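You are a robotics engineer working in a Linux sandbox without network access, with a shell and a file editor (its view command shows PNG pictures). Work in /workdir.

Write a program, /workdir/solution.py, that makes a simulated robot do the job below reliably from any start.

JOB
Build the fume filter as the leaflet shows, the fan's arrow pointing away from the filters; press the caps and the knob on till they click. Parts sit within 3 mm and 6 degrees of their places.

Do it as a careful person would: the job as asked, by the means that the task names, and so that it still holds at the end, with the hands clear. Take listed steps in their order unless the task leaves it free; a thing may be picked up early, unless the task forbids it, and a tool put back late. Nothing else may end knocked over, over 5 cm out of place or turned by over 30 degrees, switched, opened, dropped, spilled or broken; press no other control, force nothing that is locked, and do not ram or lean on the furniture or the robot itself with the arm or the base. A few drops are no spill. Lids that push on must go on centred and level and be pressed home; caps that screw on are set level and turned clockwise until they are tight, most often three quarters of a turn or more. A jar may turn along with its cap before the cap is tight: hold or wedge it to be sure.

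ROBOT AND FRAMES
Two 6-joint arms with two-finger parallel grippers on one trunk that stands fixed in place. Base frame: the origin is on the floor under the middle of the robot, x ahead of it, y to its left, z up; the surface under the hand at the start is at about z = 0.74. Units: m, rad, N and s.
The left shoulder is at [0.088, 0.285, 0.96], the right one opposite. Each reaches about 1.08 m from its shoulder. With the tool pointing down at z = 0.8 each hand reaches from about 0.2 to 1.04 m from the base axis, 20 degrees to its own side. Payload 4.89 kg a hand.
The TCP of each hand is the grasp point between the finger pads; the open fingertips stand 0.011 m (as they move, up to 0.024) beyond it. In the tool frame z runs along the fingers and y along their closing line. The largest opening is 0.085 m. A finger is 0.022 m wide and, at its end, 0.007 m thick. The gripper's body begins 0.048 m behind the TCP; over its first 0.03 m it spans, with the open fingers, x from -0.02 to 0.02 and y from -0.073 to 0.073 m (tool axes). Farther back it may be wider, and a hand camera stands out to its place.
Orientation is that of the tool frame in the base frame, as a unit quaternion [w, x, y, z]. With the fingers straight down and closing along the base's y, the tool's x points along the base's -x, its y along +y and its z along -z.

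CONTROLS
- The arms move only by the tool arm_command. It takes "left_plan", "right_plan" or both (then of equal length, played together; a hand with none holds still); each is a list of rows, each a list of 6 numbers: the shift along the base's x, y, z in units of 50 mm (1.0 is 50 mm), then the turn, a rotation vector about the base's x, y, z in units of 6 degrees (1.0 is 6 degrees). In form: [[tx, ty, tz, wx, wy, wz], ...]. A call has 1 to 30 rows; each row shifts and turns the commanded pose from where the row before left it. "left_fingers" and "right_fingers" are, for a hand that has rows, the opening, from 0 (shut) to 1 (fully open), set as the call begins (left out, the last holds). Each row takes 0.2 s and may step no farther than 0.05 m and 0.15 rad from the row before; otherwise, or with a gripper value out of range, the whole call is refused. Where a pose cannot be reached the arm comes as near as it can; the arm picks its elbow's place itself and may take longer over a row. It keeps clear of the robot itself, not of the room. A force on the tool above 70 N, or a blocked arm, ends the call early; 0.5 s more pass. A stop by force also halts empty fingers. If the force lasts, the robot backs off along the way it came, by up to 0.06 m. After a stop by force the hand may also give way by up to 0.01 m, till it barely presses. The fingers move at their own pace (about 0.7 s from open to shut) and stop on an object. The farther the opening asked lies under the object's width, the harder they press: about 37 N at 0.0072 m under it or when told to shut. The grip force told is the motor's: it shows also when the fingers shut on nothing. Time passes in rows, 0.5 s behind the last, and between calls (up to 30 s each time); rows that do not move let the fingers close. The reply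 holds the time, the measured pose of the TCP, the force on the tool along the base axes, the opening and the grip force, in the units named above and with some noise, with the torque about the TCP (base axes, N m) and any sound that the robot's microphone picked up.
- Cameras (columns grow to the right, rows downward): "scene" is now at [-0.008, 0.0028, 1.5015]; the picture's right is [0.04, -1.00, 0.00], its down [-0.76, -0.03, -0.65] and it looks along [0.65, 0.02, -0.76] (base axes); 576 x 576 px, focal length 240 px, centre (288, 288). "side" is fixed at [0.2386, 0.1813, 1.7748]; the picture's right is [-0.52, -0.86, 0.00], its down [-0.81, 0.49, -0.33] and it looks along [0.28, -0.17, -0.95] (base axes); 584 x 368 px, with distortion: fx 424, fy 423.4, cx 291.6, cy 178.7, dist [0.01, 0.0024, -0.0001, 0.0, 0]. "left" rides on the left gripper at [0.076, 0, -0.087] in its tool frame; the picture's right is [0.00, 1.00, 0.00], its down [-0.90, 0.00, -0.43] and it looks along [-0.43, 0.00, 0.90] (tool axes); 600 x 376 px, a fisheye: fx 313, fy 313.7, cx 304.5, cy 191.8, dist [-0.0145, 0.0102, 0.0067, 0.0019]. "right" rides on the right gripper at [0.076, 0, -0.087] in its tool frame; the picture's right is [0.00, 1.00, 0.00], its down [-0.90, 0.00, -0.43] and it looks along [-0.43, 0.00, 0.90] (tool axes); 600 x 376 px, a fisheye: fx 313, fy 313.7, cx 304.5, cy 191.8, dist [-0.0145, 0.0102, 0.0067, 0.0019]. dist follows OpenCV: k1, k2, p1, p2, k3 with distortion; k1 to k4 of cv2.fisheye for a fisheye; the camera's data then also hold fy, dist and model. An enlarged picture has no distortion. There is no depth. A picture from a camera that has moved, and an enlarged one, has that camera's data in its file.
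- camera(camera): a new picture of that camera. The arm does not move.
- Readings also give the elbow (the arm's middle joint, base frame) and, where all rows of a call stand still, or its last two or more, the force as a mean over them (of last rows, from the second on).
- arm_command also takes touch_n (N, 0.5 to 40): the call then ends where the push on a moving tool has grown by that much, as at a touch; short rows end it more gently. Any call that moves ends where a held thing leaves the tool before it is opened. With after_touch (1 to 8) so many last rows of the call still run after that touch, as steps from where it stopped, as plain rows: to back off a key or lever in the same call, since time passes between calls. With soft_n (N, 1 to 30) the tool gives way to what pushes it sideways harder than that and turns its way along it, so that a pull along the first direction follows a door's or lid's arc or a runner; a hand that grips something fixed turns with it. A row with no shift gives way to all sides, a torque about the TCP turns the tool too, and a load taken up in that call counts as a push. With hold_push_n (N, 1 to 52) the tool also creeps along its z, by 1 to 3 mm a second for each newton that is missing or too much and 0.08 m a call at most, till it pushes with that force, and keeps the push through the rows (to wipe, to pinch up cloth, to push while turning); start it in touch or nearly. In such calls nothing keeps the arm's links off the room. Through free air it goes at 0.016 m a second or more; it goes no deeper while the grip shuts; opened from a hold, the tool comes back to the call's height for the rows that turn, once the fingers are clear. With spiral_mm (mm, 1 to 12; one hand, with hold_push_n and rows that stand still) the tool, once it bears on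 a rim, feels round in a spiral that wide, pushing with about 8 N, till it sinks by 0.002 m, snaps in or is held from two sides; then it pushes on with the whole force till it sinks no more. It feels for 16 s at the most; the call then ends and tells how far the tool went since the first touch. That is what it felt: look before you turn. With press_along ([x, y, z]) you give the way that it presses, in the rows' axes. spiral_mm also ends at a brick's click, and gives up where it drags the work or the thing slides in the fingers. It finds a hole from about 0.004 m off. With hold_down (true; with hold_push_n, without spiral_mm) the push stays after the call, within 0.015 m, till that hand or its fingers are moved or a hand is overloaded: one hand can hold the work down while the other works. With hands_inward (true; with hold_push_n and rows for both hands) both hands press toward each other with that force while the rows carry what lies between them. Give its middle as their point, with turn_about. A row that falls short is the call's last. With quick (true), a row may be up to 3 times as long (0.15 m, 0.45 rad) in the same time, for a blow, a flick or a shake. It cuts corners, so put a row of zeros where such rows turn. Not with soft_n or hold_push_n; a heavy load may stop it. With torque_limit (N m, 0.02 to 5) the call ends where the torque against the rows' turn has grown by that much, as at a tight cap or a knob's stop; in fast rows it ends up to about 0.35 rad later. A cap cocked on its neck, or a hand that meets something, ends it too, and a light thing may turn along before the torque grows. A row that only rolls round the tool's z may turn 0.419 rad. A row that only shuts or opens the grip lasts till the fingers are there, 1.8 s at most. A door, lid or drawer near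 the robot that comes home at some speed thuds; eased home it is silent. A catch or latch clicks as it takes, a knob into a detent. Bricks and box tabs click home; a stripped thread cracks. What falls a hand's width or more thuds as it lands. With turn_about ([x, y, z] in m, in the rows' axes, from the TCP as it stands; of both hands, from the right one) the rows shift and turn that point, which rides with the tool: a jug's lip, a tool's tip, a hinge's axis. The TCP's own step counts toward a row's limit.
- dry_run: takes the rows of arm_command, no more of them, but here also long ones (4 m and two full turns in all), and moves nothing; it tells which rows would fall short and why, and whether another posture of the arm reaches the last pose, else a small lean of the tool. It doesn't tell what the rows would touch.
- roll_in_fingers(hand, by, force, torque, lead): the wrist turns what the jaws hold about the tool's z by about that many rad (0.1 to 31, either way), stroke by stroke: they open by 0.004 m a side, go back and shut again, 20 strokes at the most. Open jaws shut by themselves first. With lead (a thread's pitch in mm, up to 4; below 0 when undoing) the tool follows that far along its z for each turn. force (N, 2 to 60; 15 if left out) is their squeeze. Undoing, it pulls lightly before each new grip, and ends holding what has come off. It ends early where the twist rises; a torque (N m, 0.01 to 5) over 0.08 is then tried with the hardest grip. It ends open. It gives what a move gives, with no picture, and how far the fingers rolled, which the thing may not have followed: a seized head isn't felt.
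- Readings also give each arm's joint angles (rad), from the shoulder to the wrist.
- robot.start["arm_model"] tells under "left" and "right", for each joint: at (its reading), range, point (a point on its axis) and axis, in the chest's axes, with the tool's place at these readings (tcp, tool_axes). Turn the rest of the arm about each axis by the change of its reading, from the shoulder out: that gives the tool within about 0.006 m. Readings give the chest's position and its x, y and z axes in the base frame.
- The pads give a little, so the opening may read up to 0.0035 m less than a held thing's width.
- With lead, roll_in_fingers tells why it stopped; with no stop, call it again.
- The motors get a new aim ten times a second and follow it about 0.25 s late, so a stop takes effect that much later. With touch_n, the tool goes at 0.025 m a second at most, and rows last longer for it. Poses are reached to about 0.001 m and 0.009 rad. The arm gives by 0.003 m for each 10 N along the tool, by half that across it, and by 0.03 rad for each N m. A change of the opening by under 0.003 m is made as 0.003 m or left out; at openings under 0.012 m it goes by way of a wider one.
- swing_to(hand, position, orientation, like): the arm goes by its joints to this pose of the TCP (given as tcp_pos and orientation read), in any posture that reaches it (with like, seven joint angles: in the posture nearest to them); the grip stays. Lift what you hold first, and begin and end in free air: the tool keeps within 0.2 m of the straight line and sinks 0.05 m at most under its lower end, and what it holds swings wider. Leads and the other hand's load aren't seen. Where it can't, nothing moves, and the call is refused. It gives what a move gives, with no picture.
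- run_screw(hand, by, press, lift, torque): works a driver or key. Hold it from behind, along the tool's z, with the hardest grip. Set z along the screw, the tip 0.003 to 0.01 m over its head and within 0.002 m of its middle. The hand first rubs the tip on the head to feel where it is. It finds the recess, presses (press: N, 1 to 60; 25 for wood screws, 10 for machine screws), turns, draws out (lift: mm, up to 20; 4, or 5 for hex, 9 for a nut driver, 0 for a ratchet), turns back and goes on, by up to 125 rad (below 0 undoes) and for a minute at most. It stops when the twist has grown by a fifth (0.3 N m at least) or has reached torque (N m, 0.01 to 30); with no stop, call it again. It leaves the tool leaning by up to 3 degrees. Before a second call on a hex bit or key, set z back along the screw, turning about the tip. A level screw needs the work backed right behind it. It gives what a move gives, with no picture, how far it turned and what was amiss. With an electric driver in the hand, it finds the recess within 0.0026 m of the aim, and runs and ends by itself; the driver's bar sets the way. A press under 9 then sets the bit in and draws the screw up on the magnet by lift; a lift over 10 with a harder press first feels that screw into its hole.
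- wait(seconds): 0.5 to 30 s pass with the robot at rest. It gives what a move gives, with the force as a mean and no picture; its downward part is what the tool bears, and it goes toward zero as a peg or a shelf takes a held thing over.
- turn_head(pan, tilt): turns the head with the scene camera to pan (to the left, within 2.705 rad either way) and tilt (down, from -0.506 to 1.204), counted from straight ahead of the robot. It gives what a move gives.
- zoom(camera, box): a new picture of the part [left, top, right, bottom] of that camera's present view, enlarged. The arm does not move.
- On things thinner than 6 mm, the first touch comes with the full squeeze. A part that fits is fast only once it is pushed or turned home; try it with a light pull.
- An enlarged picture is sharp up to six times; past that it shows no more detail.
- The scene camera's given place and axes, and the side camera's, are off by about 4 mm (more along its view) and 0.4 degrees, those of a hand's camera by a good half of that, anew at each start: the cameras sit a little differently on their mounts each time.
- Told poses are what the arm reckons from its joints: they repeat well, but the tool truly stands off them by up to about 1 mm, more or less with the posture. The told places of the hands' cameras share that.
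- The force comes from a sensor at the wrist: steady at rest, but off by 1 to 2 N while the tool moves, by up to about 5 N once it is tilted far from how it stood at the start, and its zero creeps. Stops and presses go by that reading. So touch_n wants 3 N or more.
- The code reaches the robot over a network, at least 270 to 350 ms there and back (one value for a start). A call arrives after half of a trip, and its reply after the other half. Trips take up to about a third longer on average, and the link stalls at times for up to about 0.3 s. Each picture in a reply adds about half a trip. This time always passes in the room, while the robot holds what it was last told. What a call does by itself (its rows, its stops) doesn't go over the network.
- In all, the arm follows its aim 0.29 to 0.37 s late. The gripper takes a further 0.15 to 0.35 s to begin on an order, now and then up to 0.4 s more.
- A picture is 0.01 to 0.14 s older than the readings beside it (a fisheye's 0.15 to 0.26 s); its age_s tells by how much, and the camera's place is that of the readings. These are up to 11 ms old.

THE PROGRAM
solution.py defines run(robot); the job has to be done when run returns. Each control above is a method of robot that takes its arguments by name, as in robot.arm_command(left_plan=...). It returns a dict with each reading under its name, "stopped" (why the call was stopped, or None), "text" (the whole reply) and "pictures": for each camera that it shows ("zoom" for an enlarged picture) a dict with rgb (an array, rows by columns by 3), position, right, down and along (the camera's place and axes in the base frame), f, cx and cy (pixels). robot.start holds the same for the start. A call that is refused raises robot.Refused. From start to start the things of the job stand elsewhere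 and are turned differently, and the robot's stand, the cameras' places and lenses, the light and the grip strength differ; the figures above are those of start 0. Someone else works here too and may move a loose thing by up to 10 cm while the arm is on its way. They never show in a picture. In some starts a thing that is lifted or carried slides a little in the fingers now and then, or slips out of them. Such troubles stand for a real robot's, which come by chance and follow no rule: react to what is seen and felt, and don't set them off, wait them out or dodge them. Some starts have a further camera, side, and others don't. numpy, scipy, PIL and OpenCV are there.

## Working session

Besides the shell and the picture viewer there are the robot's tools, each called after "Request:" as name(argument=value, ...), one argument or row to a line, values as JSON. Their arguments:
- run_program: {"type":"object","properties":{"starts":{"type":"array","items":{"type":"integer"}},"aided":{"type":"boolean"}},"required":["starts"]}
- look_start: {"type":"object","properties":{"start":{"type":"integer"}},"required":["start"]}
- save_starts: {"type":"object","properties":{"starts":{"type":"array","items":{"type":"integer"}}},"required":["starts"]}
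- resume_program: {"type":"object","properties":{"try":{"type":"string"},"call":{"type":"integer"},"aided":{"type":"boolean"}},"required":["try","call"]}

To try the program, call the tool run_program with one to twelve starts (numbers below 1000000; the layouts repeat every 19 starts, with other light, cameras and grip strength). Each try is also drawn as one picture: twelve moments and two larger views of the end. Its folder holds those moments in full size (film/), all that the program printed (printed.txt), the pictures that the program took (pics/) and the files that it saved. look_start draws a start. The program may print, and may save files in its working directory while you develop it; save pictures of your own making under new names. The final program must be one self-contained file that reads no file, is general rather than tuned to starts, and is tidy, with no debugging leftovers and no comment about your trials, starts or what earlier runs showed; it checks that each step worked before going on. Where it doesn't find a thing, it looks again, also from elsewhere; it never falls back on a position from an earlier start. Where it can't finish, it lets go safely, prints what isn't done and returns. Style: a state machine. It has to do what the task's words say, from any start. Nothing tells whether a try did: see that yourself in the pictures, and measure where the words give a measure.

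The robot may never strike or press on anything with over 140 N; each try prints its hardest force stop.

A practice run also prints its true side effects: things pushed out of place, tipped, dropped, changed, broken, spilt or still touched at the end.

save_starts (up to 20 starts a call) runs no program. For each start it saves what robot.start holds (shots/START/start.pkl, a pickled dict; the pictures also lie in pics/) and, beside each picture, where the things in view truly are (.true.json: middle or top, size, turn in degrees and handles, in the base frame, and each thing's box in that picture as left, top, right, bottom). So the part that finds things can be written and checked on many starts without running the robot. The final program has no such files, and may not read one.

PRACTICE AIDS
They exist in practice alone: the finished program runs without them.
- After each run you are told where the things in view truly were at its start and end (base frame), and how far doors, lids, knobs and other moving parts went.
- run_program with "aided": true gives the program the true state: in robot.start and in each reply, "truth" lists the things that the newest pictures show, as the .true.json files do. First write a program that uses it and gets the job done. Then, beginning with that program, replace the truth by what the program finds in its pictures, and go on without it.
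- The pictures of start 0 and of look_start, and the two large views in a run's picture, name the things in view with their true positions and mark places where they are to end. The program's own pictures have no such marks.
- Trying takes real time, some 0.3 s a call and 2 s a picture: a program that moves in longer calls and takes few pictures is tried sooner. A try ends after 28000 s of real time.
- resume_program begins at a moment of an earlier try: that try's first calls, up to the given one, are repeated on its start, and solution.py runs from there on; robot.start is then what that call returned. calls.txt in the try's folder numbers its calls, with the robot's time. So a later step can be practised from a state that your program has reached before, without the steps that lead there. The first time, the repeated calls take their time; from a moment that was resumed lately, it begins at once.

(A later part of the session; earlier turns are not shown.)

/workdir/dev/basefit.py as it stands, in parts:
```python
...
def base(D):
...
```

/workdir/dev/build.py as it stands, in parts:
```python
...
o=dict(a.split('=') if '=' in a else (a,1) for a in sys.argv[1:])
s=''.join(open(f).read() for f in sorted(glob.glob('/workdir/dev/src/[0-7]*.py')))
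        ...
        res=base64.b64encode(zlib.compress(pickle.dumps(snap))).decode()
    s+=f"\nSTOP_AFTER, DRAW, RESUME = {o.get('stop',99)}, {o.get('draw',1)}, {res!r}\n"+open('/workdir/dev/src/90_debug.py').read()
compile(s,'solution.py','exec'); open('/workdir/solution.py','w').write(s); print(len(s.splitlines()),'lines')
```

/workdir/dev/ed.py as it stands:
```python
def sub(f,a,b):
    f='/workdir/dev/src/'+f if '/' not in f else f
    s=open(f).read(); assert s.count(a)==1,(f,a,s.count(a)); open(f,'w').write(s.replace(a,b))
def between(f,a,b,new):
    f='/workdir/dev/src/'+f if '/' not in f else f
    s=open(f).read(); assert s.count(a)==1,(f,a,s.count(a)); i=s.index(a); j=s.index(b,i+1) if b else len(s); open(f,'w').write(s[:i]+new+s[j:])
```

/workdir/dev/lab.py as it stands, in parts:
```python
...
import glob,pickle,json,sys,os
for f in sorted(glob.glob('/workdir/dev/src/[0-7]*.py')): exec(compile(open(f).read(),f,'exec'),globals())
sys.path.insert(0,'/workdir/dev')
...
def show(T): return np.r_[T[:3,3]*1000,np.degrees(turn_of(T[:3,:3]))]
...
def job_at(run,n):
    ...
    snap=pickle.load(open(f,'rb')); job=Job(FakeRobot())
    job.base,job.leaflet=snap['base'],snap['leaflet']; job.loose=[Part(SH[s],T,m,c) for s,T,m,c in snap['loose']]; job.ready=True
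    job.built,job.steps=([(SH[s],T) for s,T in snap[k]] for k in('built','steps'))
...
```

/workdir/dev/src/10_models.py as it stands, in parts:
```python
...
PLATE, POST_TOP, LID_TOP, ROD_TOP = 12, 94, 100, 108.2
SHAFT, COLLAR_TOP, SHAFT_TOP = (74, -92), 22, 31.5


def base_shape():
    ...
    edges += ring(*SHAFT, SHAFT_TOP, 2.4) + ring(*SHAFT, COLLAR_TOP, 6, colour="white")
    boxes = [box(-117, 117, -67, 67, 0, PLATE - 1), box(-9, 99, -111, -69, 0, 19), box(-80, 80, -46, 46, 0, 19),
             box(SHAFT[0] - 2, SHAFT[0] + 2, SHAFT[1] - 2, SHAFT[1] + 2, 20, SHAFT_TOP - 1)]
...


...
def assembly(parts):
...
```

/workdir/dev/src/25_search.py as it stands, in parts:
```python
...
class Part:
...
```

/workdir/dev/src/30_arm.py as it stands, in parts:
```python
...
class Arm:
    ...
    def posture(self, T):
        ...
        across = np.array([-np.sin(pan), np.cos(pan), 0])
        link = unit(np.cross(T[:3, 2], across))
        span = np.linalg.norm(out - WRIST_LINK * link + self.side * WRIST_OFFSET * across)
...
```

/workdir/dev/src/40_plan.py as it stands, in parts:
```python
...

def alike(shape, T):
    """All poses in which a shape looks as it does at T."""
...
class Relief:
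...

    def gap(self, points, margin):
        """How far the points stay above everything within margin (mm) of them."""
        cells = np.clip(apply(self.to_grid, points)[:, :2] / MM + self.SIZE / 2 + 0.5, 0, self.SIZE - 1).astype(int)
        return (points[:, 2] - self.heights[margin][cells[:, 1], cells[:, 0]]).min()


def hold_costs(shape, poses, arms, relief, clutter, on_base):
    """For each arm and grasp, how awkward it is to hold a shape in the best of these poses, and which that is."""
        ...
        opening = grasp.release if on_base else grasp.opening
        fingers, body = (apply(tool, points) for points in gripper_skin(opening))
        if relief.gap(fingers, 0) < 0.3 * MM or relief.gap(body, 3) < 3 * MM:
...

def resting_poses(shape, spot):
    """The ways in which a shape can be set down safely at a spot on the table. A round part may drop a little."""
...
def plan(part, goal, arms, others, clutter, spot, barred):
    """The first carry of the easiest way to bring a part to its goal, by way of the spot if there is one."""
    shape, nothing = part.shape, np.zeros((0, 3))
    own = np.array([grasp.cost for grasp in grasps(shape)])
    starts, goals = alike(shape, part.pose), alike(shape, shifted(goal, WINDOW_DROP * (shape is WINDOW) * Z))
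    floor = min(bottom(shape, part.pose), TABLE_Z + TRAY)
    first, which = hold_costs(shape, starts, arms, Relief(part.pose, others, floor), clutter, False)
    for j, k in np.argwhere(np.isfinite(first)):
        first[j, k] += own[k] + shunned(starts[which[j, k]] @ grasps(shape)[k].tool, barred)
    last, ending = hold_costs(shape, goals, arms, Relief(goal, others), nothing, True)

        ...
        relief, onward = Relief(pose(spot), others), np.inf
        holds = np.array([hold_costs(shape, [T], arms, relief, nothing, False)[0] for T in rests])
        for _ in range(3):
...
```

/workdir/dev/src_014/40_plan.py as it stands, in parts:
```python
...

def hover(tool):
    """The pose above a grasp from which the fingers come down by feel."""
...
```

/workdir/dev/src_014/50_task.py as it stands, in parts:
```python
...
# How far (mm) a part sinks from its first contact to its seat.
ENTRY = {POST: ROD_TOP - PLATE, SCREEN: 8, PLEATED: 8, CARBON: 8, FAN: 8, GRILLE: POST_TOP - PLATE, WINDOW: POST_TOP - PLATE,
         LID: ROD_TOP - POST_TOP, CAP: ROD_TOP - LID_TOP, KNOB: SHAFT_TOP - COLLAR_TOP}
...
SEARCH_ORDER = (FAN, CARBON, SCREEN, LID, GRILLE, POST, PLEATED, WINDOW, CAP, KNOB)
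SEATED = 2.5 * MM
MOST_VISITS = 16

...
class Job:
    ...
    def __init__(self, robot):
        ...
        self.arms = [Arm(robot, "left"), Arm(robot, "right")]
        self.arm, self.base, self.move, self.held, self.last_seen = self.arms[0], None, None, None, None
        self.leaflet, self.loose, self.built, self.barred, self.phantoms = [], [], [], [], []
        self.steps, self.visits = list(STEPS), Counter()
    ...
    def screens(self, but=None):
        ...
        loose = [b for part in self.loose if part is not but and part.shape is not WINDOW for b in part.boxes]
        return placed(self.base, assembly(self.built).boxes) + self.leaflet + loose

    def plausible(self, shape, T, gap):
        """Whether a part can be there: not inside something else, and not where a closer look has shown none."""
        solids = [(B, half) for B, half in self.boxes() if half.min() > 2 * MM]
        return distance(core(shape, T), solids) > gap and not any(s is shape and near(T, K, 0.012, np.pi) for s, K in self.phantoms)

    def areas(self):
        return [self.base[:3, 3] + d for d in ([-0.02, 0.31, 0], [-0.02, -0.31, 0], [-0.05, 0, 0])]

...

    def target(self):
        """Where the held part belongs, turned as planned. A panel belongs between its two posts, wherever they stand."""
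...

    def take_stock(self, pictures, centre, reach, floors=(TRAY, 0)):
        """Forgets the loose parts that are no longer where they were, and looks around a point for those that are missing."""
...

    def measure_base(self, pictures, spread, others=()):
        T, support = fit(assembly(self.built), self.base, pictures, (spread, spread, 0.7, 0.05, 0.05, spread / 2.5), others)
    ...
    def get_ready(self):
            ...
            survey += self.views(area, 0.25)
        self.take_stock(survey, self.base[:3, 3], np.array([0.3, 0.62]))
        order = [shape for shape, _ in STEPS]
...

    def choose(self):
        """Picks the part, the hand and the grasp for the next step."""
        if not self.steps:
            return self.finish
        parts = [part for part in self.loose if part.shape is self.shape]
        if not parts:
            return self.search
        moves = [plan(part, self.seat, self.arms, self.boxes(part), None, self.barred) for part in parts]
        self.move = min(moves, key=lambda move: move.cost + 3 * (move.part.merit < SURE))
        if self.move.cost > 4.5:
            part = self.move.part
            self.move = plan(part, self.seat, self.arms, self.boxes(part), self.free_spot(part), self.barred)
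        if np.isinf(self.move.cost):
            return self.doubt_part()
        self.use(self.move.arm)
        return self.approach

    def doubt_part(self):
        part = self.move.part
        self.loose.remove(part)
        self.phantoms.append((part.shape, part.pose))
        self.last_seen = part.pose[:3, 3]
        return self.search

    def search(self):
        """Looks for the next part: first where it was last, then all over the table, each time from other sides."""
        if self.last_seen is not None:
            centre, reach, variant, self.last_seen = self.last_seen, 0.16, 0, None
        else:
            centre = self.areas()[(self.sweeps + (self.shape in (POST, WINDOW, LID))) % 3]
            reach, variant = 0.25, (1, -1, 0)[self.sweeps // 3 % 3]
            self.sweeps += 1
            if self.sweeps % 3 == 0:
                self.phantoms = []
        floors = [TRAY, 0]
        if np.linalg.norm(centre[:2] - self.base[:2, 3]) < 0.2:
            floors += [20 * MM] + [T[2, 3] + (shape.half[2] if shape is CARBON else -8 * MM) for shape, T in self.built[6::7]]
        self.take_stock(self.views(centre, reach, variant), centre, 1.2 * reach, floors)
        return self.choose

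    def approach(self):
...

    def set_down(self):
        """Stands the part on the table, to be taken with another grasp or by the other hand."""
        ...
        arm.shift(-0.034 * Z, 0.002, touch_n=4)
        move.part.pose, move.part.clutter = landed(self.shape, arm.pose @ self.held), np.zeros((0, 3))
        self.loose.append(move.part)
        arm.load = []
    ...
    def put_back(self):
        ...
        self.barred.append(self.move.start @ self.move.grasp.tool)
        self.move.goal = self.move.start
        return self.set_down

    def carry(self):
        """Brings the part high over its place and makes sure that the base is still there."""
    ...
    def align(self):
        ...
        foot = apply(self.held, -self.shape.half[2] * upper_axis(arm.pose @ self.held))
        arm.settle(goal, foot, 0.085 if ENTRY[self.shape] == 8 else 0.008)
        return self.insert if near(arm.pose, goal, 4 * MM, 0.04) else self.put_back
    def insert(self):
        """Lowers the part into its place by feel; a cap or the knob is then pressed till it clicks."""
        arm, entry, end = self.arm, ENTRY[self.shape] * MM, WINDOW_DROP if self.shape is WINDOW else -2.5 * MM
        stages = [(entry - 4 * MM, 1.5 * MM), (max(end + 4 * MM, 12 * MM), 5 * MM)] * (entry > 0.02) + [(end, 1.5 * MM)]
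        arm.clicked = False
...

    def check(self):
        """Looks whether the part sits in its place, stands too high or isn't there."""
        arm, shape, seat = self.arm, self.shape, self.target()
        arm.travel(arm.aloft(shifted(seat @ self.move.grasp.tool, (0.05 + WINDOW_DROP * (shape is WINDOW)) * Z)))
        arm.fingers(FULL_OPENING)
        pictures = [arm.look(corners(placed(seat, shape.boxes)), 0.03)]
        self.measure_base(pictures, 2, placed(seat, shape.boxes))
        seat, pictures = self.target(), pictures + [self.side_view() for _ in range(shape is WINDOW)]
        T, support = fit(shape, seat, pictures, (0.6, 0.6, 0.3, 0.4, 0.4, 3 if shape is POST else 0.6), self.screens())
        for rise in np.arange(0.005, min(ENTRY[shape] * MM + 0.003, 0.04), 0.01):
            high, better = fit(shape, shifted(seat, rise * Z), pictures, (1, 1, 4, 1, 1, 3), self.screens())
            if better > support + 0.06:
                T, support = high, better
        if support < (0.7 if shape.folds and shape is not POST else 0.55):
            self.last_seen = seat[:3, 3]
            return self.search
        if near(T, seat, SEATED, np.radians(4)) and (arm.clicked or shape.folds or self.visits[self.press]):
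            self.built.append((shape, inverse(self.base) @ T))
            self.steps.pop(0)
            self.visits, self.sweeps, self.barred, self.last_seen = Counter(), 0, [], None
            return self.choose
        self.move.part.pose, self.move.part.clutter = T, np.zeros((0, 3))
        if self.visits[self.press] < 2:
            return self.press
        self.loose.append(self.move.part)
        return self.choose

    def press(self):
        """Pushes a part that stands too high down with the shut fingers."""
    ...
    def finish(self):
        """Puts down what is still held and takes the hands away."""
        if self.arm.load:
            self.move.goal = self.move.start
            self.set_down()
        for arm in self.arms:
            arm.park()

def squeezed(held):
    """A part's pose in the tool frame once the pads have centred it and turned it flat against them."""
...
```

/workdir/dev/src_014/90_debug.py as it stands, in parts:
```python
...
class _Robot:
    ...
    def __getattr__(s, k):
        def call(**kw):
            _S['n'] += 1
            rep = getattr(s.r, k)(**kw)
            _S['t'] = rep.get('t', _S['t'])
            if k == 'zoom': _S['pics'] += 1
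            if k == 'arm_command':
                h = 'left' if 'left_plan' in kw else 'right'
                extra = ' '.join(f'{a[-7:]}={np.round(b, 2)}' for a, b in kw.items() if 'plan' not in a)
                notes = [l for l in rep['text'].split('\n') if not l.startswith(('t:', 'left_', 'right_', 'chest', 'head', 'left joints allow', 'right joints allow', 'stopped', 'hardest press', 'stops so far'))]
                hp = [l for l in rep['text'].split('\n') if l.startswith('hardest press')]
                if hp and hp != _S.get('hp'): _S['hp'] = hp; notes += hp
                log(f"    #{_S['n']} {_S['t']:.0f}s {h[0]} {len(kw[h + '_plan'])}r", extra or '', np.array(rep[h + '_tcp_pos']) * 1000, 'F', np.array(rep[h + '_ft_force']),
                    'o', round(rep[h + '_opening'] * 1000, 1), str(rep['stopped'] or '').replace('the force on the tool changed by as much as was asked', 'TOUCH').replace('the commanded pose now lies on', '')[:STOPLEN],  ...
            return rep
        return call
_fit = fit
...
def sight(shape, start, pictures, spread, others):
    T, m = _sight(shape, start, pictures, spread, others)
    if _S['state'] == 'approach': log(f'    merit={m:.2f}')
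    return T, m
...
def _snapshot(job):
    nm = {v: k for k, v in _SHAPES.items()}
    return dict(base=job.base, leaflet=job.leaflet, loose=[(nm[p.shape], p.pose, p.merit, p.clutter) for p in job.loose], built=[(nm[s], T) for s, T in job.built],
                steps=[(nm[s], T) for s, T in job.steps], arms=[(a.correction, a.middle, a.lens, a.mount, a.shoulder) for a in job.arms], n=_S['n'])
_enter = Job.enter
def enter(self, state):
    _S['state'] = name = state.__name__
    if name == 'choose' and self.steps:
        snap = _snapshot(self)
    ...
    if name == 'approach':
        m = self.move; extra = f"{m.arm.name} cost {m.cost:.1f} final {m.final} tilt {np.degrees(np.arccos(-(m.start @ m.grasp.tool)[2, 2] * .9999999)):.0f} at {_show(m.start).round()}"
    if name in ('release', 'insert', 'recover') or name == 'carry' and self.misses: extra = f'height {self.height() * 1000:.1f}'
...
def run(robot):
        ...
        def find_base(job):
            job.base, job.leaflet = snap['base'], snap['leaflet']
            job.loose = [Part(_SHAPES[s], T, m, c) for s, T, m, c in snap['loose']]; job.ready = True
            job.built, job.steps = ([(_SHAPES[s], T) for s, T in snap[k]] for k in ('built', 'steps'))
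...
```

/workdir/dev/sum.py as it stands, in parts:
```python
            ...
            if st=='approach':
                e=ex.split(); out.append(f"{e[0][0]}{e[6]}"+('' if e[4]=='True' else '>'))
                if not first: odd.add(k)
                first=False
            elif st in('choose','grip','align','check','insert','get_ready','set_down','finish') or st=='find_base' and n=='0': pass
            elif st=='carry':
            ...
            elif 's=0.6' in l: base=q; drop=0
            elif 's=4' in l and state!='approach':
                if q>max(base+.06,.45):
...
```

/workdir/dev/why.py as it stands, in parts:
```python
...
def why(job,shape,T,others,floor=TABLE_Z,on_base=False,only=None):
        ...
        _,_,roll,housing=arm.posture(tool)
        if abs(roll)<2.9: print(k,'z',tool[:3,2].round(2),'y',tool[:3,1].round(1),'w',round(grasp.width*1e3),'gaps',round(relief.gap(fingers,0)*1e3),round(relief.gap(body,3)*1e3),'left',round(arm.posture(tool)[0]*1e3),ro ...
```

```bash
cd /workdir && cat > /tmp/e3.py <<'E'
import sys; sys.path.insert(0,'/workdir/dev')
from ed import *
F='50_task.py'
sub(F,'''        self.arm, self.base, self.move, self.held, self.last_seen = self.arms[0], None, None, None, None
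''','''        self.arm, self.base, self.floor, self.move, self.held, self.last_seen = self.arms[0], None, None, None, None, None
''')
between(F,'    def plausible(','    def areas(','''    def plausible(self, shape, T, gap):
        """Whether a part can be there: not inside something else, and not where a closer look has shown none."""
        solids = [(B, half) for B, half in self.boxes() if half.min() > 2 * MM and half is not RIBS[1]]
        ruled_out = [K for other, K in self.phantoms if other is shape]
        return distance(core(shape, T), solids) > gap and not any(same(shape, T, K, 0.01, 0.14 if shape.folds else np.pi) for K in ruled_out)

''')
sub(F,'''    def target(self):''','''    def easiest(self, parts):
        """The easiest carry for one of these parts; other ways than the direct one are weighed only if that is awkward."""
        def planned(part, spot):
            return plan(part, self.seat, self.arms, self.boxes(part), self.floor.clutter(part.pose), spot, self.barred)

        moves = sorted((planned(part, None) for part in parts), key=lambda move: move.cost + 3 * (move.part.merit < SURE))
        for move in moves:
            move = move if move.cost < 4.5 else planned(move.part, self.free_spot(move.part))
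            if np.isfinite(move.cost):
                return move
        return moves[0]

    def target(self):''')
between(F,'    def take_stock(','    def measure_base(','''    def is_gone(self, shape, T, pictures, others):
        """Whether the pictures give a good view of a pose and show no such part there."""
        in_view = sum(picture.shows(corners(placed(T, shape.boxes)), others).mean() for picture in pictures) > 1.2
        return in_view and sight(shape, T, pictures, (2, 2, 1, 1, 1, 2), others)[1] < 0.7 * SEEN

    def take_stock(self, pictures, centre, reach, floors=(TRAY, 0)):
        """Forgets the parts that are no longer where they were, and looks around a point for those that are missing."""
        self.loose = [part for part in self.loose if not self.is_gone(part.shape, part.pose, pictures, self.screens(part))]
        for step in [step for step in self.built if ENTRY[step[0]] == SLOT]:
            if self.is_gone(step[0], self.base @ step[1], pictures, self.screens(step)):
                self.built = [other for other in self.built if other is not step]
                self.steps.insert(0, min(STEPS, key=lambda nominal: np.linalg.norm(nominal[1] - step[1] * [0, 0, 0, 1])))
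        low, high = centre[:2] - reach, np.minimum(centre[:2] + reach, self.base[:2, 3] + [0.28, 1])
        survey = Survey(pictures, low, high, TABLE_Z + np.array(floors), self.plausible)
        for shape in SEARCH_ORDER:
            missing = sum(step[0] is shape for step in self.steps) - sum(part.shape is shape for part in self.loose)
            if missing > 0:
                self.loose += survey.find(shape, missing, self.screens(), self.ready)
        self.floor.add(pictures, self.boxes())

''')
sub(F,'''        return placed(self.base, assembly(self.built).boxes) + self.leaflet + loose''','''        return placed(self.base, assembly([step for step in self.built if step is not but]).boxes) + self.leaflet + loose''')
sub(F,'''        self.take_stock(survey, self.base[:3, 3], np.array([0.3, 0.62]))''','''        self.floor = Floor(self.base[:3, 3])
        self.take_stock(survey, self.base[:3, 3], np.array([0.3, 0.62]))''')
between(F,'    def choose(self):','    def set_down(self):','''    def choose(self):
        """Picks the part, the hand and the grasp for the next step."""
        if not self.steps:
            return self.finish
        parts = [part for part in self.loose if part.shape is self.shape]
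        if not parts:
            return self.search
        for part in parts:
            if self.shape.folds and same(self.shape, part.pose, self.seat, SEATED, SQUARE):
                self.loose.remove(part)
                return self.tick_off(part.pose)
        self.move = self.easiest(parts)
        if np.isinf(self.move.cost):
            return self.doubt_part()
        self.use(self.move.arm)
        return self.inspect

    def tick_off(self, T):
        self.built.append((self.shape, inverse(self.base) @ T))
        self.steps.pop(0)
        self.visits, self.sweeps, self.barred, self.phantoms, self.last_seen = Counter(), 0, [], [], None
        return self.choose

    def doubt_part(self):
        part = self.move.part
        self.loose.remove(part)
        self.phantoms.append((part.shape, part.pose))
        self.last_seen = part.pose[:3, 3]
        return self.search

    def search(self):
        """Looks for the next part: first where it was last, then all over the table, each time from other sides."""
        if self.last_seen is not None:
            centre, reach, variant, self.last_seen = self.last_seen, 0.16, 0, None
        else:
            centre = self.areas()[(self.sweeps + (self.shape in (POST, WINDOW, LID))) % 3]
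            reach, variant = 0.25, (1, -1, 0)[self.sweeps // 3 % 3]
            self.sweeps += 1
            if self.sweeps % 3 == 0:
                self.phantoms = []
        pictures, floors, off = self.views(centre, reach, variant), [TRAY, 0], np.linalg.norm(centre[:2] - self.base[:2, 3])
        if off < 0.15 and not self.measure_base(pictures, 5):
            self.last_seen = centre
            return self.find_base
        if off < reach + 0.1:
            floors += [20 * MM] + [LID_TOP * MM] * (len(self.built) > 6)
        self.take_stock(pictures, centre, 1.2 * reach, floors)
        return self.choose

    def inspect(self):
        """Looks at the part and what stands around it from just above, and plans anew with that."""
        arm, part = self.arm, self.move.part
        tool = self.move.start @ self.move.grasp.tool
        arm.travel(arm.aloft(shifted(tool, max(CARRY_Z - tool[2, 3] + 0.03, 0.06) / tool[2, 2] * tool[:3, 2])), FULL_OPENING)
        pictures = [arm.look(corners(part.boxes), 0.03)]
        T, part.merit = sight(part.shape, part.pose, pictures, (4, 4, 1, 1.5, 1.5, 4), self.screens(part))
        if part.merit < SEEN + 0.05:
            return self.doubt_part()
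        part.pose = rested(part.shape, T)
        self.floor.add(pictures, self.boxes())
        self.move = self.easiest([part])
        return self.approach if self.move.arm is arm and np.isfinite(self.move.cost) else self.choose

    def approach(self):
        """Lowers the open fingers around the part by feel."""
        arm, grasp = self.arm, self.move.grasp
        tool = self.move.start @ grasp.tool
        above, up = arm.hover(tool), upward(tool)
        arrived = arm.travel(above, grasp.opening)
        if arrived:
            arm.settle(above, np.zeros(3), 0.005, 0.6 * MM, 0.012)
            if arm.shift((tool[2, 3] - arm.pose[2, 3]) / up[2] * up, 0.004, touch_n=5):
                arm.shift(1.5 * MM * up)
        if not arrived or arm.pose[2, 3] - tool[2, 3] > max(0.4 * grasp.depth, 2.5 * MM):
            self.barred.append(tool)
            arm.shift(0.04 * up)
            return self.choose
        return self.grip

    def grip(self):
        """Closes the fingers, checks the width of what they hold and lifts it, by feel where it might be fast on the base."""
        arm, move, up = self.arm, self.move, upward(self.arm.pose)
        arm.fingers(0)
        self.loose.remove(move.part)
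        self.last_seen, self.misses = move.start[:3, 3], 0
        self.held = squeezed(inverse(arm.pose) @ move.start)
        fast = False
        if -4 * MM < arm.opening - move.grasp.width < 2.5 * MM:
            arm.load = placed(self.held, self.shape.boxes)
            guard = {"touch_n": 5} if distance(core(self.shape, move.start), placed(self.base, BASE.boxes)) < 0.01 else {}
            fast = arm.shift(0.04 * up, 0.005 if guard else 0.01, **guard)
            if not fast:
                return self.carry if move.final else self.hand_over if move.onward else self.set_down
            arm.move(move.start @ inverse(self.held))
        arm.load = []
        self.barred.append(arm.pose)
        arm.fingers(max(move.grasp.opening, arm.opening + 6 * MM))
        arm.shift(0.04 * up)
        return self.tick_off(move.start) if fast and near(move.start, self.seat, SEATED, np.pi) else self.search

    def hand_over(self):
        """Holds the part out in the air, where the other hand takes it with the grasp that it needs on the base."""
        giver, taker, grasp = self.arm, self.move.onward.arm, self.move.onward.grasp
        if not giver.travel(self.move.goal @ inverse(self.held)):
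            return self.put_back
        T = giver.pose @ self.held
        back = T @ grasp.tool @ pose(-0.07 * Z)
        taker.move(back @ pose(-0.08 * Z), back, opening=FULL_OPENING)
        pictures = [self.look_at_load(), taker.look(corners(placed(T, self.shape.boxes)), 0.02)]
        for picture, arm in zip(pictures, (taker, giver)):
            picture.blockers += placed(arm.pose, gripper_boxes(arm.opening))
        seen, support = fit(self.shape, T, pictures, (4, 4, 4, 4, 4, 4))
        T = seen if support > 0.4 else T
        back = T @ grasp.tool @ pose(-0.05 * Z)
        taker.move(back, opening=grasp.opening + 0.008)
        taker.settle(back, np.zeros(3), 0, 0.4 * MM, 0.012)
        if not taker.shift(difference(T @ grasp.tool, taker.pose)[:3], 0.004, touch_n=5):
            taker.fingers(0)
        taken = -4 * MM < taker.opening - grasp.width < 2.5 * MM
        leaving = giver if taken else taker
        if taken:
            self.arm, self.move, self.held = taker, self.move.onward, squeezed(inverse(taker.pose) @ T)
            giver.load, taker.load = [], placed(self.held, self.shape.boxes)
            self.move.start = pose(self.free_spot(None) + self.shape.half[2] * Z)
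        leaving.fingers(leaving.opening + 0.014)
        leaving.shift(-0.08 * leaving.pose[:3, 2], 0.02)
        leaving.park()
        return self.carry if taken else self.put_back

''')
sub(F,'''        move.part.pose, move.part.clutter = landed(self.shape, arm.pose @ self.held), np.zeros((0, 3))
''','''        move.part.pose = landed(self.shape, arm.pose @ self.held)
''')
sub(F,'''        self.move.goal = self.move.start
        return self.set_down

    def carry''','''        self.move.goal = min(alike(self.shape, self.move.start), key=lambda T: (T @ self.move.grasp.tool)[[2, 0], [2, 0]].sum())
        return self.set_down

    def carry''')
sub(F,'''        arm.settle(goal, foot, 0.085 if ENTRY[self.shape] == 8 else 0.008)''','''        arm.settle(goal, foot, 0.085 if ENTRY[self.shape] == SLOT else 0.008)''')
sub(F,'''ENTRY = {POST: ROD_TOP - PLATE, SCREEN: 8, PLEATED: 8, CARBON: 8, FAN: 8, GRILLE''','''SLOT = 8
ENTRY = {POST: ROD_TOP - PLATE, SCREEN: SLOT, PLEATED: SLOT, CARBON: SLOT, FAN: SLOT, GRILLE''')
sub(F,'''SEATED = 2.5 * MM
''','''SEATED, SQUARE = 2.5 * MM, np.radians(4)
''')
sub(F,'''        arm, entry, end = self.arm, ENTRY[self.shape] * MM, WINDOW_DROP if self.shape is WINDOW else -2.5 * MM
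''','''        arm, entry, end = self.arm, ENTRY[self.shape] * MM, -2.5 * MM
        if self.shape is WINDOW:
            tips = apply(arm.pose, gripper_skin(self.move.grasp.width)[0])[:, 2].min()
            end = self.height() - (tips - self.seat[2, 3] - WINDOW.half[2]) + 0.5 * MM
''')
between(F,'    def check(self):','    def press(self):','''    def check(self):
        """Looks whether the part sits in its place, stands too high or isn't there. What has clicked needs no look."""
        arm, shape, seat = self.arm, self.shape, self.target()
        if arm.clicked and not shape.folds:
            return self.tick_off(seat)
        arm.travel(arm.aloft(shifted(seat @ self.move.grasp.tool, (0.05 + WINDOW_DROP * (shape is WINDOW)) * Z)))
        arm.fingers(FULL_OPENING)
        pictures = [arm.look(corners(placed(seat, shape.boxes)), 0.03)]
        self.measure_base(pictures, 2, placed(seat, shape.boxes))
        seat, pictures = self.target(), pictures + [self.side_view() for _ in range(shape is WINDOW)]
        T, support = fit(shape, seat, pictures, (0.6, 0.6, 0.3, 0.4, 0.4, 3 if shape is POST else 0.6), self.screens())
        for rise in np.arange(0.005, min(ENTRY[shape] * MM + 0.003, 0.04), 0.01):
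            high, better = fit(shape, shifted(seat, rise * Z), pictures, (1, 1, 4, 1, 1, 3), self.screens())
            if better > support + 0.06:
                T, support = high, better
        if support < (0.45 if not shape.folds else 0.55 if shape is POST else 0.7):
            self.last_seen = seat[:3, 3]
            return self.search
        if near(T, seat, SEATED, SQUARE) and (shape.folds or self.visits[self.press]):
            return self.tick_off(T)
        self.move.part.pose = T
        if self.visits[self.press] < 2:
            return self.press
        self.loose.append(self.move.part)
        return self.choose

''')
sub(F,'''        if self.arm.load:
            self.move.goal = self.move.start
            self.set_down()
''','''        if self.arm.load:
            self.put_back()()
''')
sub(F,'''def squeezed(held):''','''def same(shape, A, B, shift, angle):
    return any(near(T, B, shift, angle) for T in alike(shape, A))


def squeezed(held):''')
sub('10_models.py','''box(-9, 99, -111, -69, 0, 19), box(-80, 80, -46, 46, 0, 19),''','''box(-9, 99, -111, -69, 0, 19), RIBS,''')
sub('10_models.py','''SHAFT, COLLAR_TOP, SHAFT_TOP = (74, -92), 22, 31.5
''','''SHAFT, COLLAR_TOP, SHAFT_TOP = (74, -92), 22, 31.5
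RIBS = box(-80, 80, -46, 46, 0, 19)
''')
# debug hooks
D='90_debug.py'
sub(D,"p.pose, p.merit, p.clutter) for","p.pose, p.merit, None) for")
sub(D,"for a in job.arms], n=_S['n'])","for a in job.arms], n=_S['n'], floor=(job.floor.origin, np.packbits(job.floor.seen), np.packbits(job.floor.bare)))")
sub(D,"job.loose = [Part(_SHAPES[s], T, m, c) for s, T, m, c in snap['loose']]; job.ready = True","job.loose = [Part(_SHAPES[s], T, m) for s, T, m, c in snap['loose']]; job.ready = True\n            job.floor = f = Floor(job.base[:3, 3]); f.origin = snap['floor'][0]; f.seen, f.bare = (np.unpackbits(a).reshape(f.seen.shape) > 0 for a in snap['floor'][1:])")
sub(D,"if _S['state'] == 'approach': log","if _S['state'] == 'inspect': log")
sub(D,"final {m.final} tilt","final {m.final or m.onward and 'Hand'} tilt")
sub(D,'''            _S['n'] += 1
            rep = getattr(s.r, k)(**kw)
''','''            _S['n'] += 1
            job = _S['job']
            if DROP and k == 'arm_command' and job and job.arm.load and _S.get('drop') is not None and job.arm.name + '_plan' in kw and _S['state'] in ('grip', 'carry', 'align', 'set_down', 'hand_over'):
                key = job.arm.name + '_plan'; rows = kw[key]
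                if len(rows) > _S['drop']:
                    n = _S['drop']; _S['drop'] = None; log('    INJECT', n)
                    if n: s.r.arm_command(**{key: rows[:n]}); _S['n'] += 1
                    s.r.arm_command(**{key: (rows[n:n + 3] + [STILL])[:3], job.arm.name + '_fingers': min((job.arm.opening + .012) / FULL_OPENING, 1)}); _S['n'] += 1
                    rep = s.r.arm_command(**{key: [STILL] * 4, job.arm.name + '_fingers': 0 if job.arm.opening < .05 else 1})
                    rep['stopped'] = 'it has left the tool'
                    return rep
                _S['drop'] -= len(rows)
            rep = getattr(s.r, k)(**kw)
''')
sub(D,'''    _S['state'] = name = state.__name__
''','''    _S['state'] = name = state.__name__; _S['job'] = self
    if DROP and name == 'grip':
        rng = _S.setdefault('rng', np.random.default_rng(int(abs(self.arms[0].correction[0, 3]) * 1e9)))
        done = _S.setdefault('dropped', set()); first = len(self.built) not in done; done.add(len(self.built))
        _S['drop'] = int(rng.integers(3, 36)) if first and rng.random() < DROP * (1 if self.shape.folds else .6) else None
    if DROP and name == 'search' and self.visits[state] >= 6: raise GiveUp('not found')
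''')
sub('/workdir/dev/build.py','''STOP_AFTER, DRAW, RESUME = {o.get('stop',99)},''','''DROP, STOP_AFTER, DRAW, RESUME = {o.get('drop',0)}, {o.get('stop',99)},''')
sub('/workdir/dev/lab.py',"job.loose=[Part(SH[s],T,m,c) for s,T,m,c in snap['loose']]; job.ready=True","job.loose=[Part(SH[s],T,m) for s,T,m,c in snap['loose']]; job.ready=True; job.floor=f=Floor(job.base[:3,3])\n    if 'floor' in snap: f.origin=snap['floor'][0]; f.seen,f.bare=(np.unpackbits(a).reshape(f.seen.shape)>0 for a in snap['floor'][1:])")
sub('/workdir/dev/sum.py',"""('' if e[4]=='True' else '>'))""","""('' if e[4]=='True' else 'H' if e[4]=='Hand' else '>'))""")
sub('/workdir/dev/sum.py',"'choose','grip',","'choose','inspect','grip',")
sub('/workdir/dev/sum.py',"state!='approach'","state!='inspect'")
E
python3 /tmp/e3.py && cat > dev/t1.py <<'E'
from why import *
import time
def desc(m):
    tl=lambda T,g:int(round(np.degrees(np.arccos(min(1,-(T@g.tool)[2,2])))))
    return f'{m.arm.name} cost {m.cost:.1f} final {m.final} hand {bool(m.onward)} tilt {tl(m.start,m.grasp)} d {m.grasp.depth*1e3:.0f}'+(f' goal {show(m.goal).round()} {show(m.goal@m.grasp.tool).round()} {show(m.goal@m.onward.grasp.tool).round()}' if m.onward else '')
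for sh in (POST,PLEATED,GRILLE,WINDOW,LID): t=time.time(); print(sh.name,len(grasps(sh)),time.time()-t)
job=job_at('014_start64',181)
p=[p for p in job.loose if p.shape is PLEATED][0]
t=time.time(); print(desc(job.easiest([p])),time.time()-t)
for shape,up in ((POST,X),(SCREEN,X),(GRILLE,X),(WINDOW,X),(FAN,X)):
  for yaw in (0,1):
    job.steps=[s for s in STEPS if s[0] is shape]
    p=Part(shape,pose(job.base[:3,3]+[-.18,0,shape.half[0]],turn(yaw*Z)@upended(up)),1)
    t=time.time(); print(shape.name,desc(job.easiest([p])),round(time.time()-t,1))
E
dev/py dev/t1.py
```

```text
post 1232 0.5073699951171875
pleated filter 1192 0.5294904708862305Traceback (most recent call last):
  File "/workdir/dev/t1.py", line 6, in <module>
    for sh in (POST,PLEATED,GRILLE,WINDOW,LID): t=time.time(); print(sh.name,len(grasps(sh)),time.time()-t)
                                                                                 ~~~~~~^^^^
  File "/workdir/dev/src/40_plan.py", line 68, in grasps
    for depth, tilt, slide in itertools.product([full] + [0.011] * (full > 0.015 and shape is not LID), TILTS, slides):
                                                         ~~~~~~~~^~~~~~~~~~~~~~~~~~~~~~~~~~~~~~~~~~~~~
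TypeError: can't multiply sequence by non-int of type 'numpy.bool'
```

```bash
cd /workdir && cat > /tmp/e4.py <<'E'
import sys; sys.path.insert(0,'/workdir/dev')
from ed import *
F='50_task.py'
sub('40_plan.py','''        for depth, tilt, slide in itertools.product([full] + [0.011] * (full > 0.015 and shape is not LID), TILTS, slides):''','''        depths = (full, 0.011) if full > 0.015 and shape is not LID else (full,)
        for depth, tilt, slide in itertools.product(depths, TILTS, slides):''')
sub(F,'''        self.move.goal = min(alike(self.shape, self.move.start), key=lambda T: (T @ self.move.grasp.tool)[[2, 0], [2, 0]].sum())
''','''        self.move.goal = self.move.start
''')
sub(F,'''            self.move.start = pose(self.free_spot(None) + self.shape.half[2] * Z)
''','''            standing = alike(self.shape, pose(self.free_spot(None) + self.shape.half[2] * Z))
            self.move.start = min(standing, key=lambda T: np.linalg.norm(difference(T @ grasp.tool, taker.rest)[3:]))
''')
E
python3 /tmp/e4.py; dev/py dev/t1.py
```

```text
post 1232 0.47667980194091797
pleated filter 1192 0.455798864364624
end grille 1052 0.4883706569671631
side window 460 0.21131253242492676
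lid 22 0.008487462997436523
left cost 10.1 final False hand True tilt 10 d 20 goal [ 656.    8.  935. -101.  -91.  -28.] [687.  12. 931. 135.  12.  -5.] [ 644.  -23.  970.  -14. -163.  -66.] 30.605591297149658
post left cost 7.9 final True hand False tilt 45 d 18 13.1
post left cost 7.9 final True hand False tilt 45 d 18 11.2
dust screen right cost 9.8 final False hand True tilt 0 d 8 goal [634. -54. 939. 113.  98. -62.] [ 664.  -68.  938. -133.   24.   10.] [ 644.  -23.  970.   -0. -166.   69.] 24.6
dust screen right cost 9.8 final False hand True tilt 0 d 8 goal [634. -54. 939. 113.  98. -62.] [ 664.  -68.  938.  -28. -157.  -65.] [ 644.  -23.  970.   -0. -166.   69.] 22.7
end grille right cost 7.6 final False hand True tilt 0 d 4 goal [634. -54. 938. 113.  98. -62.] [ 664.  -69.  938. -133.   24.   10.] [ 644.  -23.  970.   -0. -166.   69.] 7.5
end grille right cost 7.6 final False hand True tilt 0 d 4 goal [ 634.  -54.  938.   87. -101.   22.] [ 664.  -69.  938.  -28. -157.  -65.] [ 644.  -23.  970.   -0. -166.   69.] 8.9
side window right cost 6.9 final False hand True tilt 0 d 4 goal [610. -54. 938. -35.  35.  85.] [596. -62. 946.   0. 166.  69.] [644. -23. 970. 135.   0.   0.] 5.4
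side window right cost 6.9 final False hand True tilt 0 d 4 goal [610. -54. 938. -35.  35.  85.] [596. -62. 946.   0. 166.  69.] [644. -23. 970. 135.   0.   0.] 5.2
fan right cost 17.8 final False hand False tilt 45 d 22 25.8
fan right cost 18.0 final False hand False tilt 45 d 22 30.3
```

```bash
cd /workdir && cat > /tmp/e5.py <<'E'
import sys; sys.path.insert(0,'/workdir/dev')
from ed import *
P='40_plan.py'
between(P,'def hold_costs(','def resting_poses(','''def hold_costs(shape, poses, arms, relief, clutter=np.zeros((0, 3)), on_base=False, plain=False):
    """For each arm and grasp (plain: of the usual ones), how awkward it is to hold a shape in the best of these poses, and which that is."""
    costs = np.full((len(poses), len(arms), len(grasps(shape))), np.inf)
    screens = [(B, half) for B, half in relief.boxes if distance(poses[0][None, :3, 3] + 0.05 * Z, [(B, half)], 1) < 0.1]
    for (i, T), (k, grasp) in itertools.product(enumerate(poses), enumerate(grasps(shape))):
        if T[2, :3] @ grasp.tool[:3, 2] > -0.66 or plain and grasp.cost > 1.6 + (shape.half.min() < 0.007):
            continue
        tool, opening = T @ grasp.tool, grasp.release if on_base else grasp.opening
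        fingers, body = (apply(relief.to_grid @ tool, points) for points in gripper_skin(opening))
        if relief.gap(fingers, 0) < 0.3 * MM or relief.gap(body, 3) < 3 * MM:
            continue
        tilt = np.arccos(min(-tool[2, 2], 1))
        cost = (tilt / 0.5) ** 2 + on_base * (tilt / 0.55) ** 4 + 0.7 * (relief.gap(fingers, 3) < 0) + 0.7 * (relief.gap(body, 10) < 8 * MM)
        x, y, z = apply(inverse(tool), clutter).T
        touched = (np.abs(x) < 13 * MM) & (np.abs(y) > grasp.width / 2 - 3 * MM) & (np.abs(y) < opening / 2 + 15 * MM) & (z < fingertip(grasp.width))
        cost += 0.5 * min(touched.sum(), 12)
        cost += 1.5 * hidden(T[None, :3, 3] + 0.015 * Z, arms[0].eye(shifted(tool, 0.03 * Z))[:3, 3], screens, 0)[0]
        high = shifted(tool, (CARRY_Z + 0.005 - bottom(shape, T)) * Z)
        for j, (arm, other) in enumerate(zip(arms, arms[::-1])):
            _, _, roll, housing = arm.posture(tool)
            apart = np.linalg.norm(np.array([tool[:2, 3], housing[0, :2]]) - other.rest[:2, 3], axis=1).min()
            if (apart > 0.26 and arm.reaches(tool) and relief.gap(apply(relief.to_grid, housing), 45) > 0.06
                    and arm.reaches(high if on_base else shifted(tool, 0.045 * upward(tool)))):
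                stretch = min(np.exp(-arm.posture(high)[0] / 0.015), 2)
                costs[i, j, k] = cost + 0.08 * roll ** 2 + stretch + 3 * max(-arm.side * (tool[1, 3] - arm.middle), 0)
    return costs.min(0), costs.argmin(0)


''')
between(P,'    def gap(self, points, margin):','def hold_costs(','''    def gap(self, points, margin):
        """How far points, given in the grid's frame, stay above everything within margin (mm) of them."""
        cells = (points[:, :2] / MM + (self.SIZE + 1) / 2).astype(int).clip(0, self.SIZE - 1)
        return (points[:, 2] - self.heights[margin][cells[:, 1], cells[:, 0]]).min()


''')
sub(P,"    shape, nothing = part.shape, np.zeros((0, 3))\n","    shape = part.shape\n")
sub(P,"floor), clutter, False)","floor), clutter)")
sub(P,"Relief(goal, others), nothing, True)","Relief(goal, others), on_base=True)")
sub(P,"relief, nothing, False)[0]","relief, plain=True)[0]")
between(P,'def hover(tool):','def alike(','') if 'def hover(tool)' in open('/workdir/dev/src/'+P).read() else 0
# faster cross product for single vectors
sub('30_arm.py','''        link = unit(np.cross(T[:3, 2], across))''','''        link = unit(T[2, 2] * np.array([-across[1], across[0], 0]) + (T[0, 2] * across[1] - T[1, 2] * across[0]) * Z)''') if 0 else 0
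E
python3 /tmp/e5.py; sed -i 's/apply(tool, points) for points in gripper_skin/apply(relief.to_grid@tool, points) for points in gripper_skin/; s/relief.gap(housing,45)/relief.gap(apply(relief.to_grid,housing),45)/; s/hover(tool)/arm.hover(tool)/' dev/why.py; dev/py dev/t1.py | cut -c1-80; cat > dev/t2.py <<'E'
from why import *
import cProfile,pstats
job=job_at('014_start64',181)
p=[p for p in job.loose if p.shape is PLEATED][0]; grasps(PLEATED)
cProfile.run('job.easiest([p])','/tmp/prof'); pstats.Stats('/tmp/prof').sort_stats('cumtime').print_stats(16)
E
dev/py dev/t2.py | tail -22 | cut -c1-130
```

```text
post 1232 0.4256093502044678
pleated filter 1192 0.4485812187194824
end grille 1052 0.4413597583770752
side window 460 0.171309232711792
lid 22 0.008877277374267578
left cost 10.1 final False hand True tilt 10 d 20 goal [656.   8. 935. -99. 110.
post right cost 8.0 final False hand True tilt 0 d 18 goal [ 644.  -53.  939.  1
post right cost 8.1 final False hand True tilt 0 d 18 goal [644. -53. 939. 101. 
dust screen right cost 9.9 final False hand True tilt 0 d 8 goal [626. -53. 940.
dust screen right cost 9.9 final False hand True tilt 10 d 8 goal [639. -53. 939
end grille right cost 7.7 final False hand True tilt 0 d 4 goal [626. -53. 939. 
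end grille right cost 7.7 final False hand True tilt 0 d 4 goal [662. -53. 939. 
side window right cost 6.9 final False hand True tilt 0 d 4 goal [610. -54. 938.
side window right cost 6.9 final False hand True tilt 0 d 4 goal [ 610.  -54.  9
fan right cost 17.8 final False hand False tilt 45 d 22 6.5
fan right cost 18.0 final False hand False tilt 45 d 22 4.6
   Ordered by: cumulative time
   List reduced from 161 to 16 due to restriction <16>

   ncalls  tottime  percall  cumtime  percall filename:lineno(function)
        1    0.000    0.000   10.616   10.616 {built-in method builtins.exec}
        1    0.000    0.000   10.616   10.616 <string>:1(<module>)
        1    0.000    0.000   10.616   10.616 /workdir/dev/src/50_task.py:85(easiest)
        2    0.001    0.001   10.611    5.305 /workdir/dev/src/50_task.py:87(planned)
        2    0.007    0.004   10.608    5.304 /workdir/dev/src/40_plan.py:165(plan)
       76    0.721    0.009    9.894    0.130 /workdir/dev/src/40_plan.py:105(hold_costs)
    61787    1.413    0.000    5.569    0.000 /workdir/dev/src/30_arm.py:57(posture)
    31347    0.044    0.000    2.847    0.000 /workdir/dev/src/30_arm.py:69(reaches)
    51064    1.177    0.000    1.821    0.000 /workdir/dev/src/40_plan.py:99(gap)
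186519/164869    0.066    0.000    1.771    0.000 {built-in method builtins.sorted}
        2    0.000    0.000    1.712    0.856 /workdir/dev/src/50_task.py:90(<genexpr>)
        1    0.086    0.086    0.633    0.633 /workdir/dev/src/40_plan.py:146(meeting)
```

```bash
cd /workdir && python3 dev/build.py stop=6
```

```text
1928 lines
```

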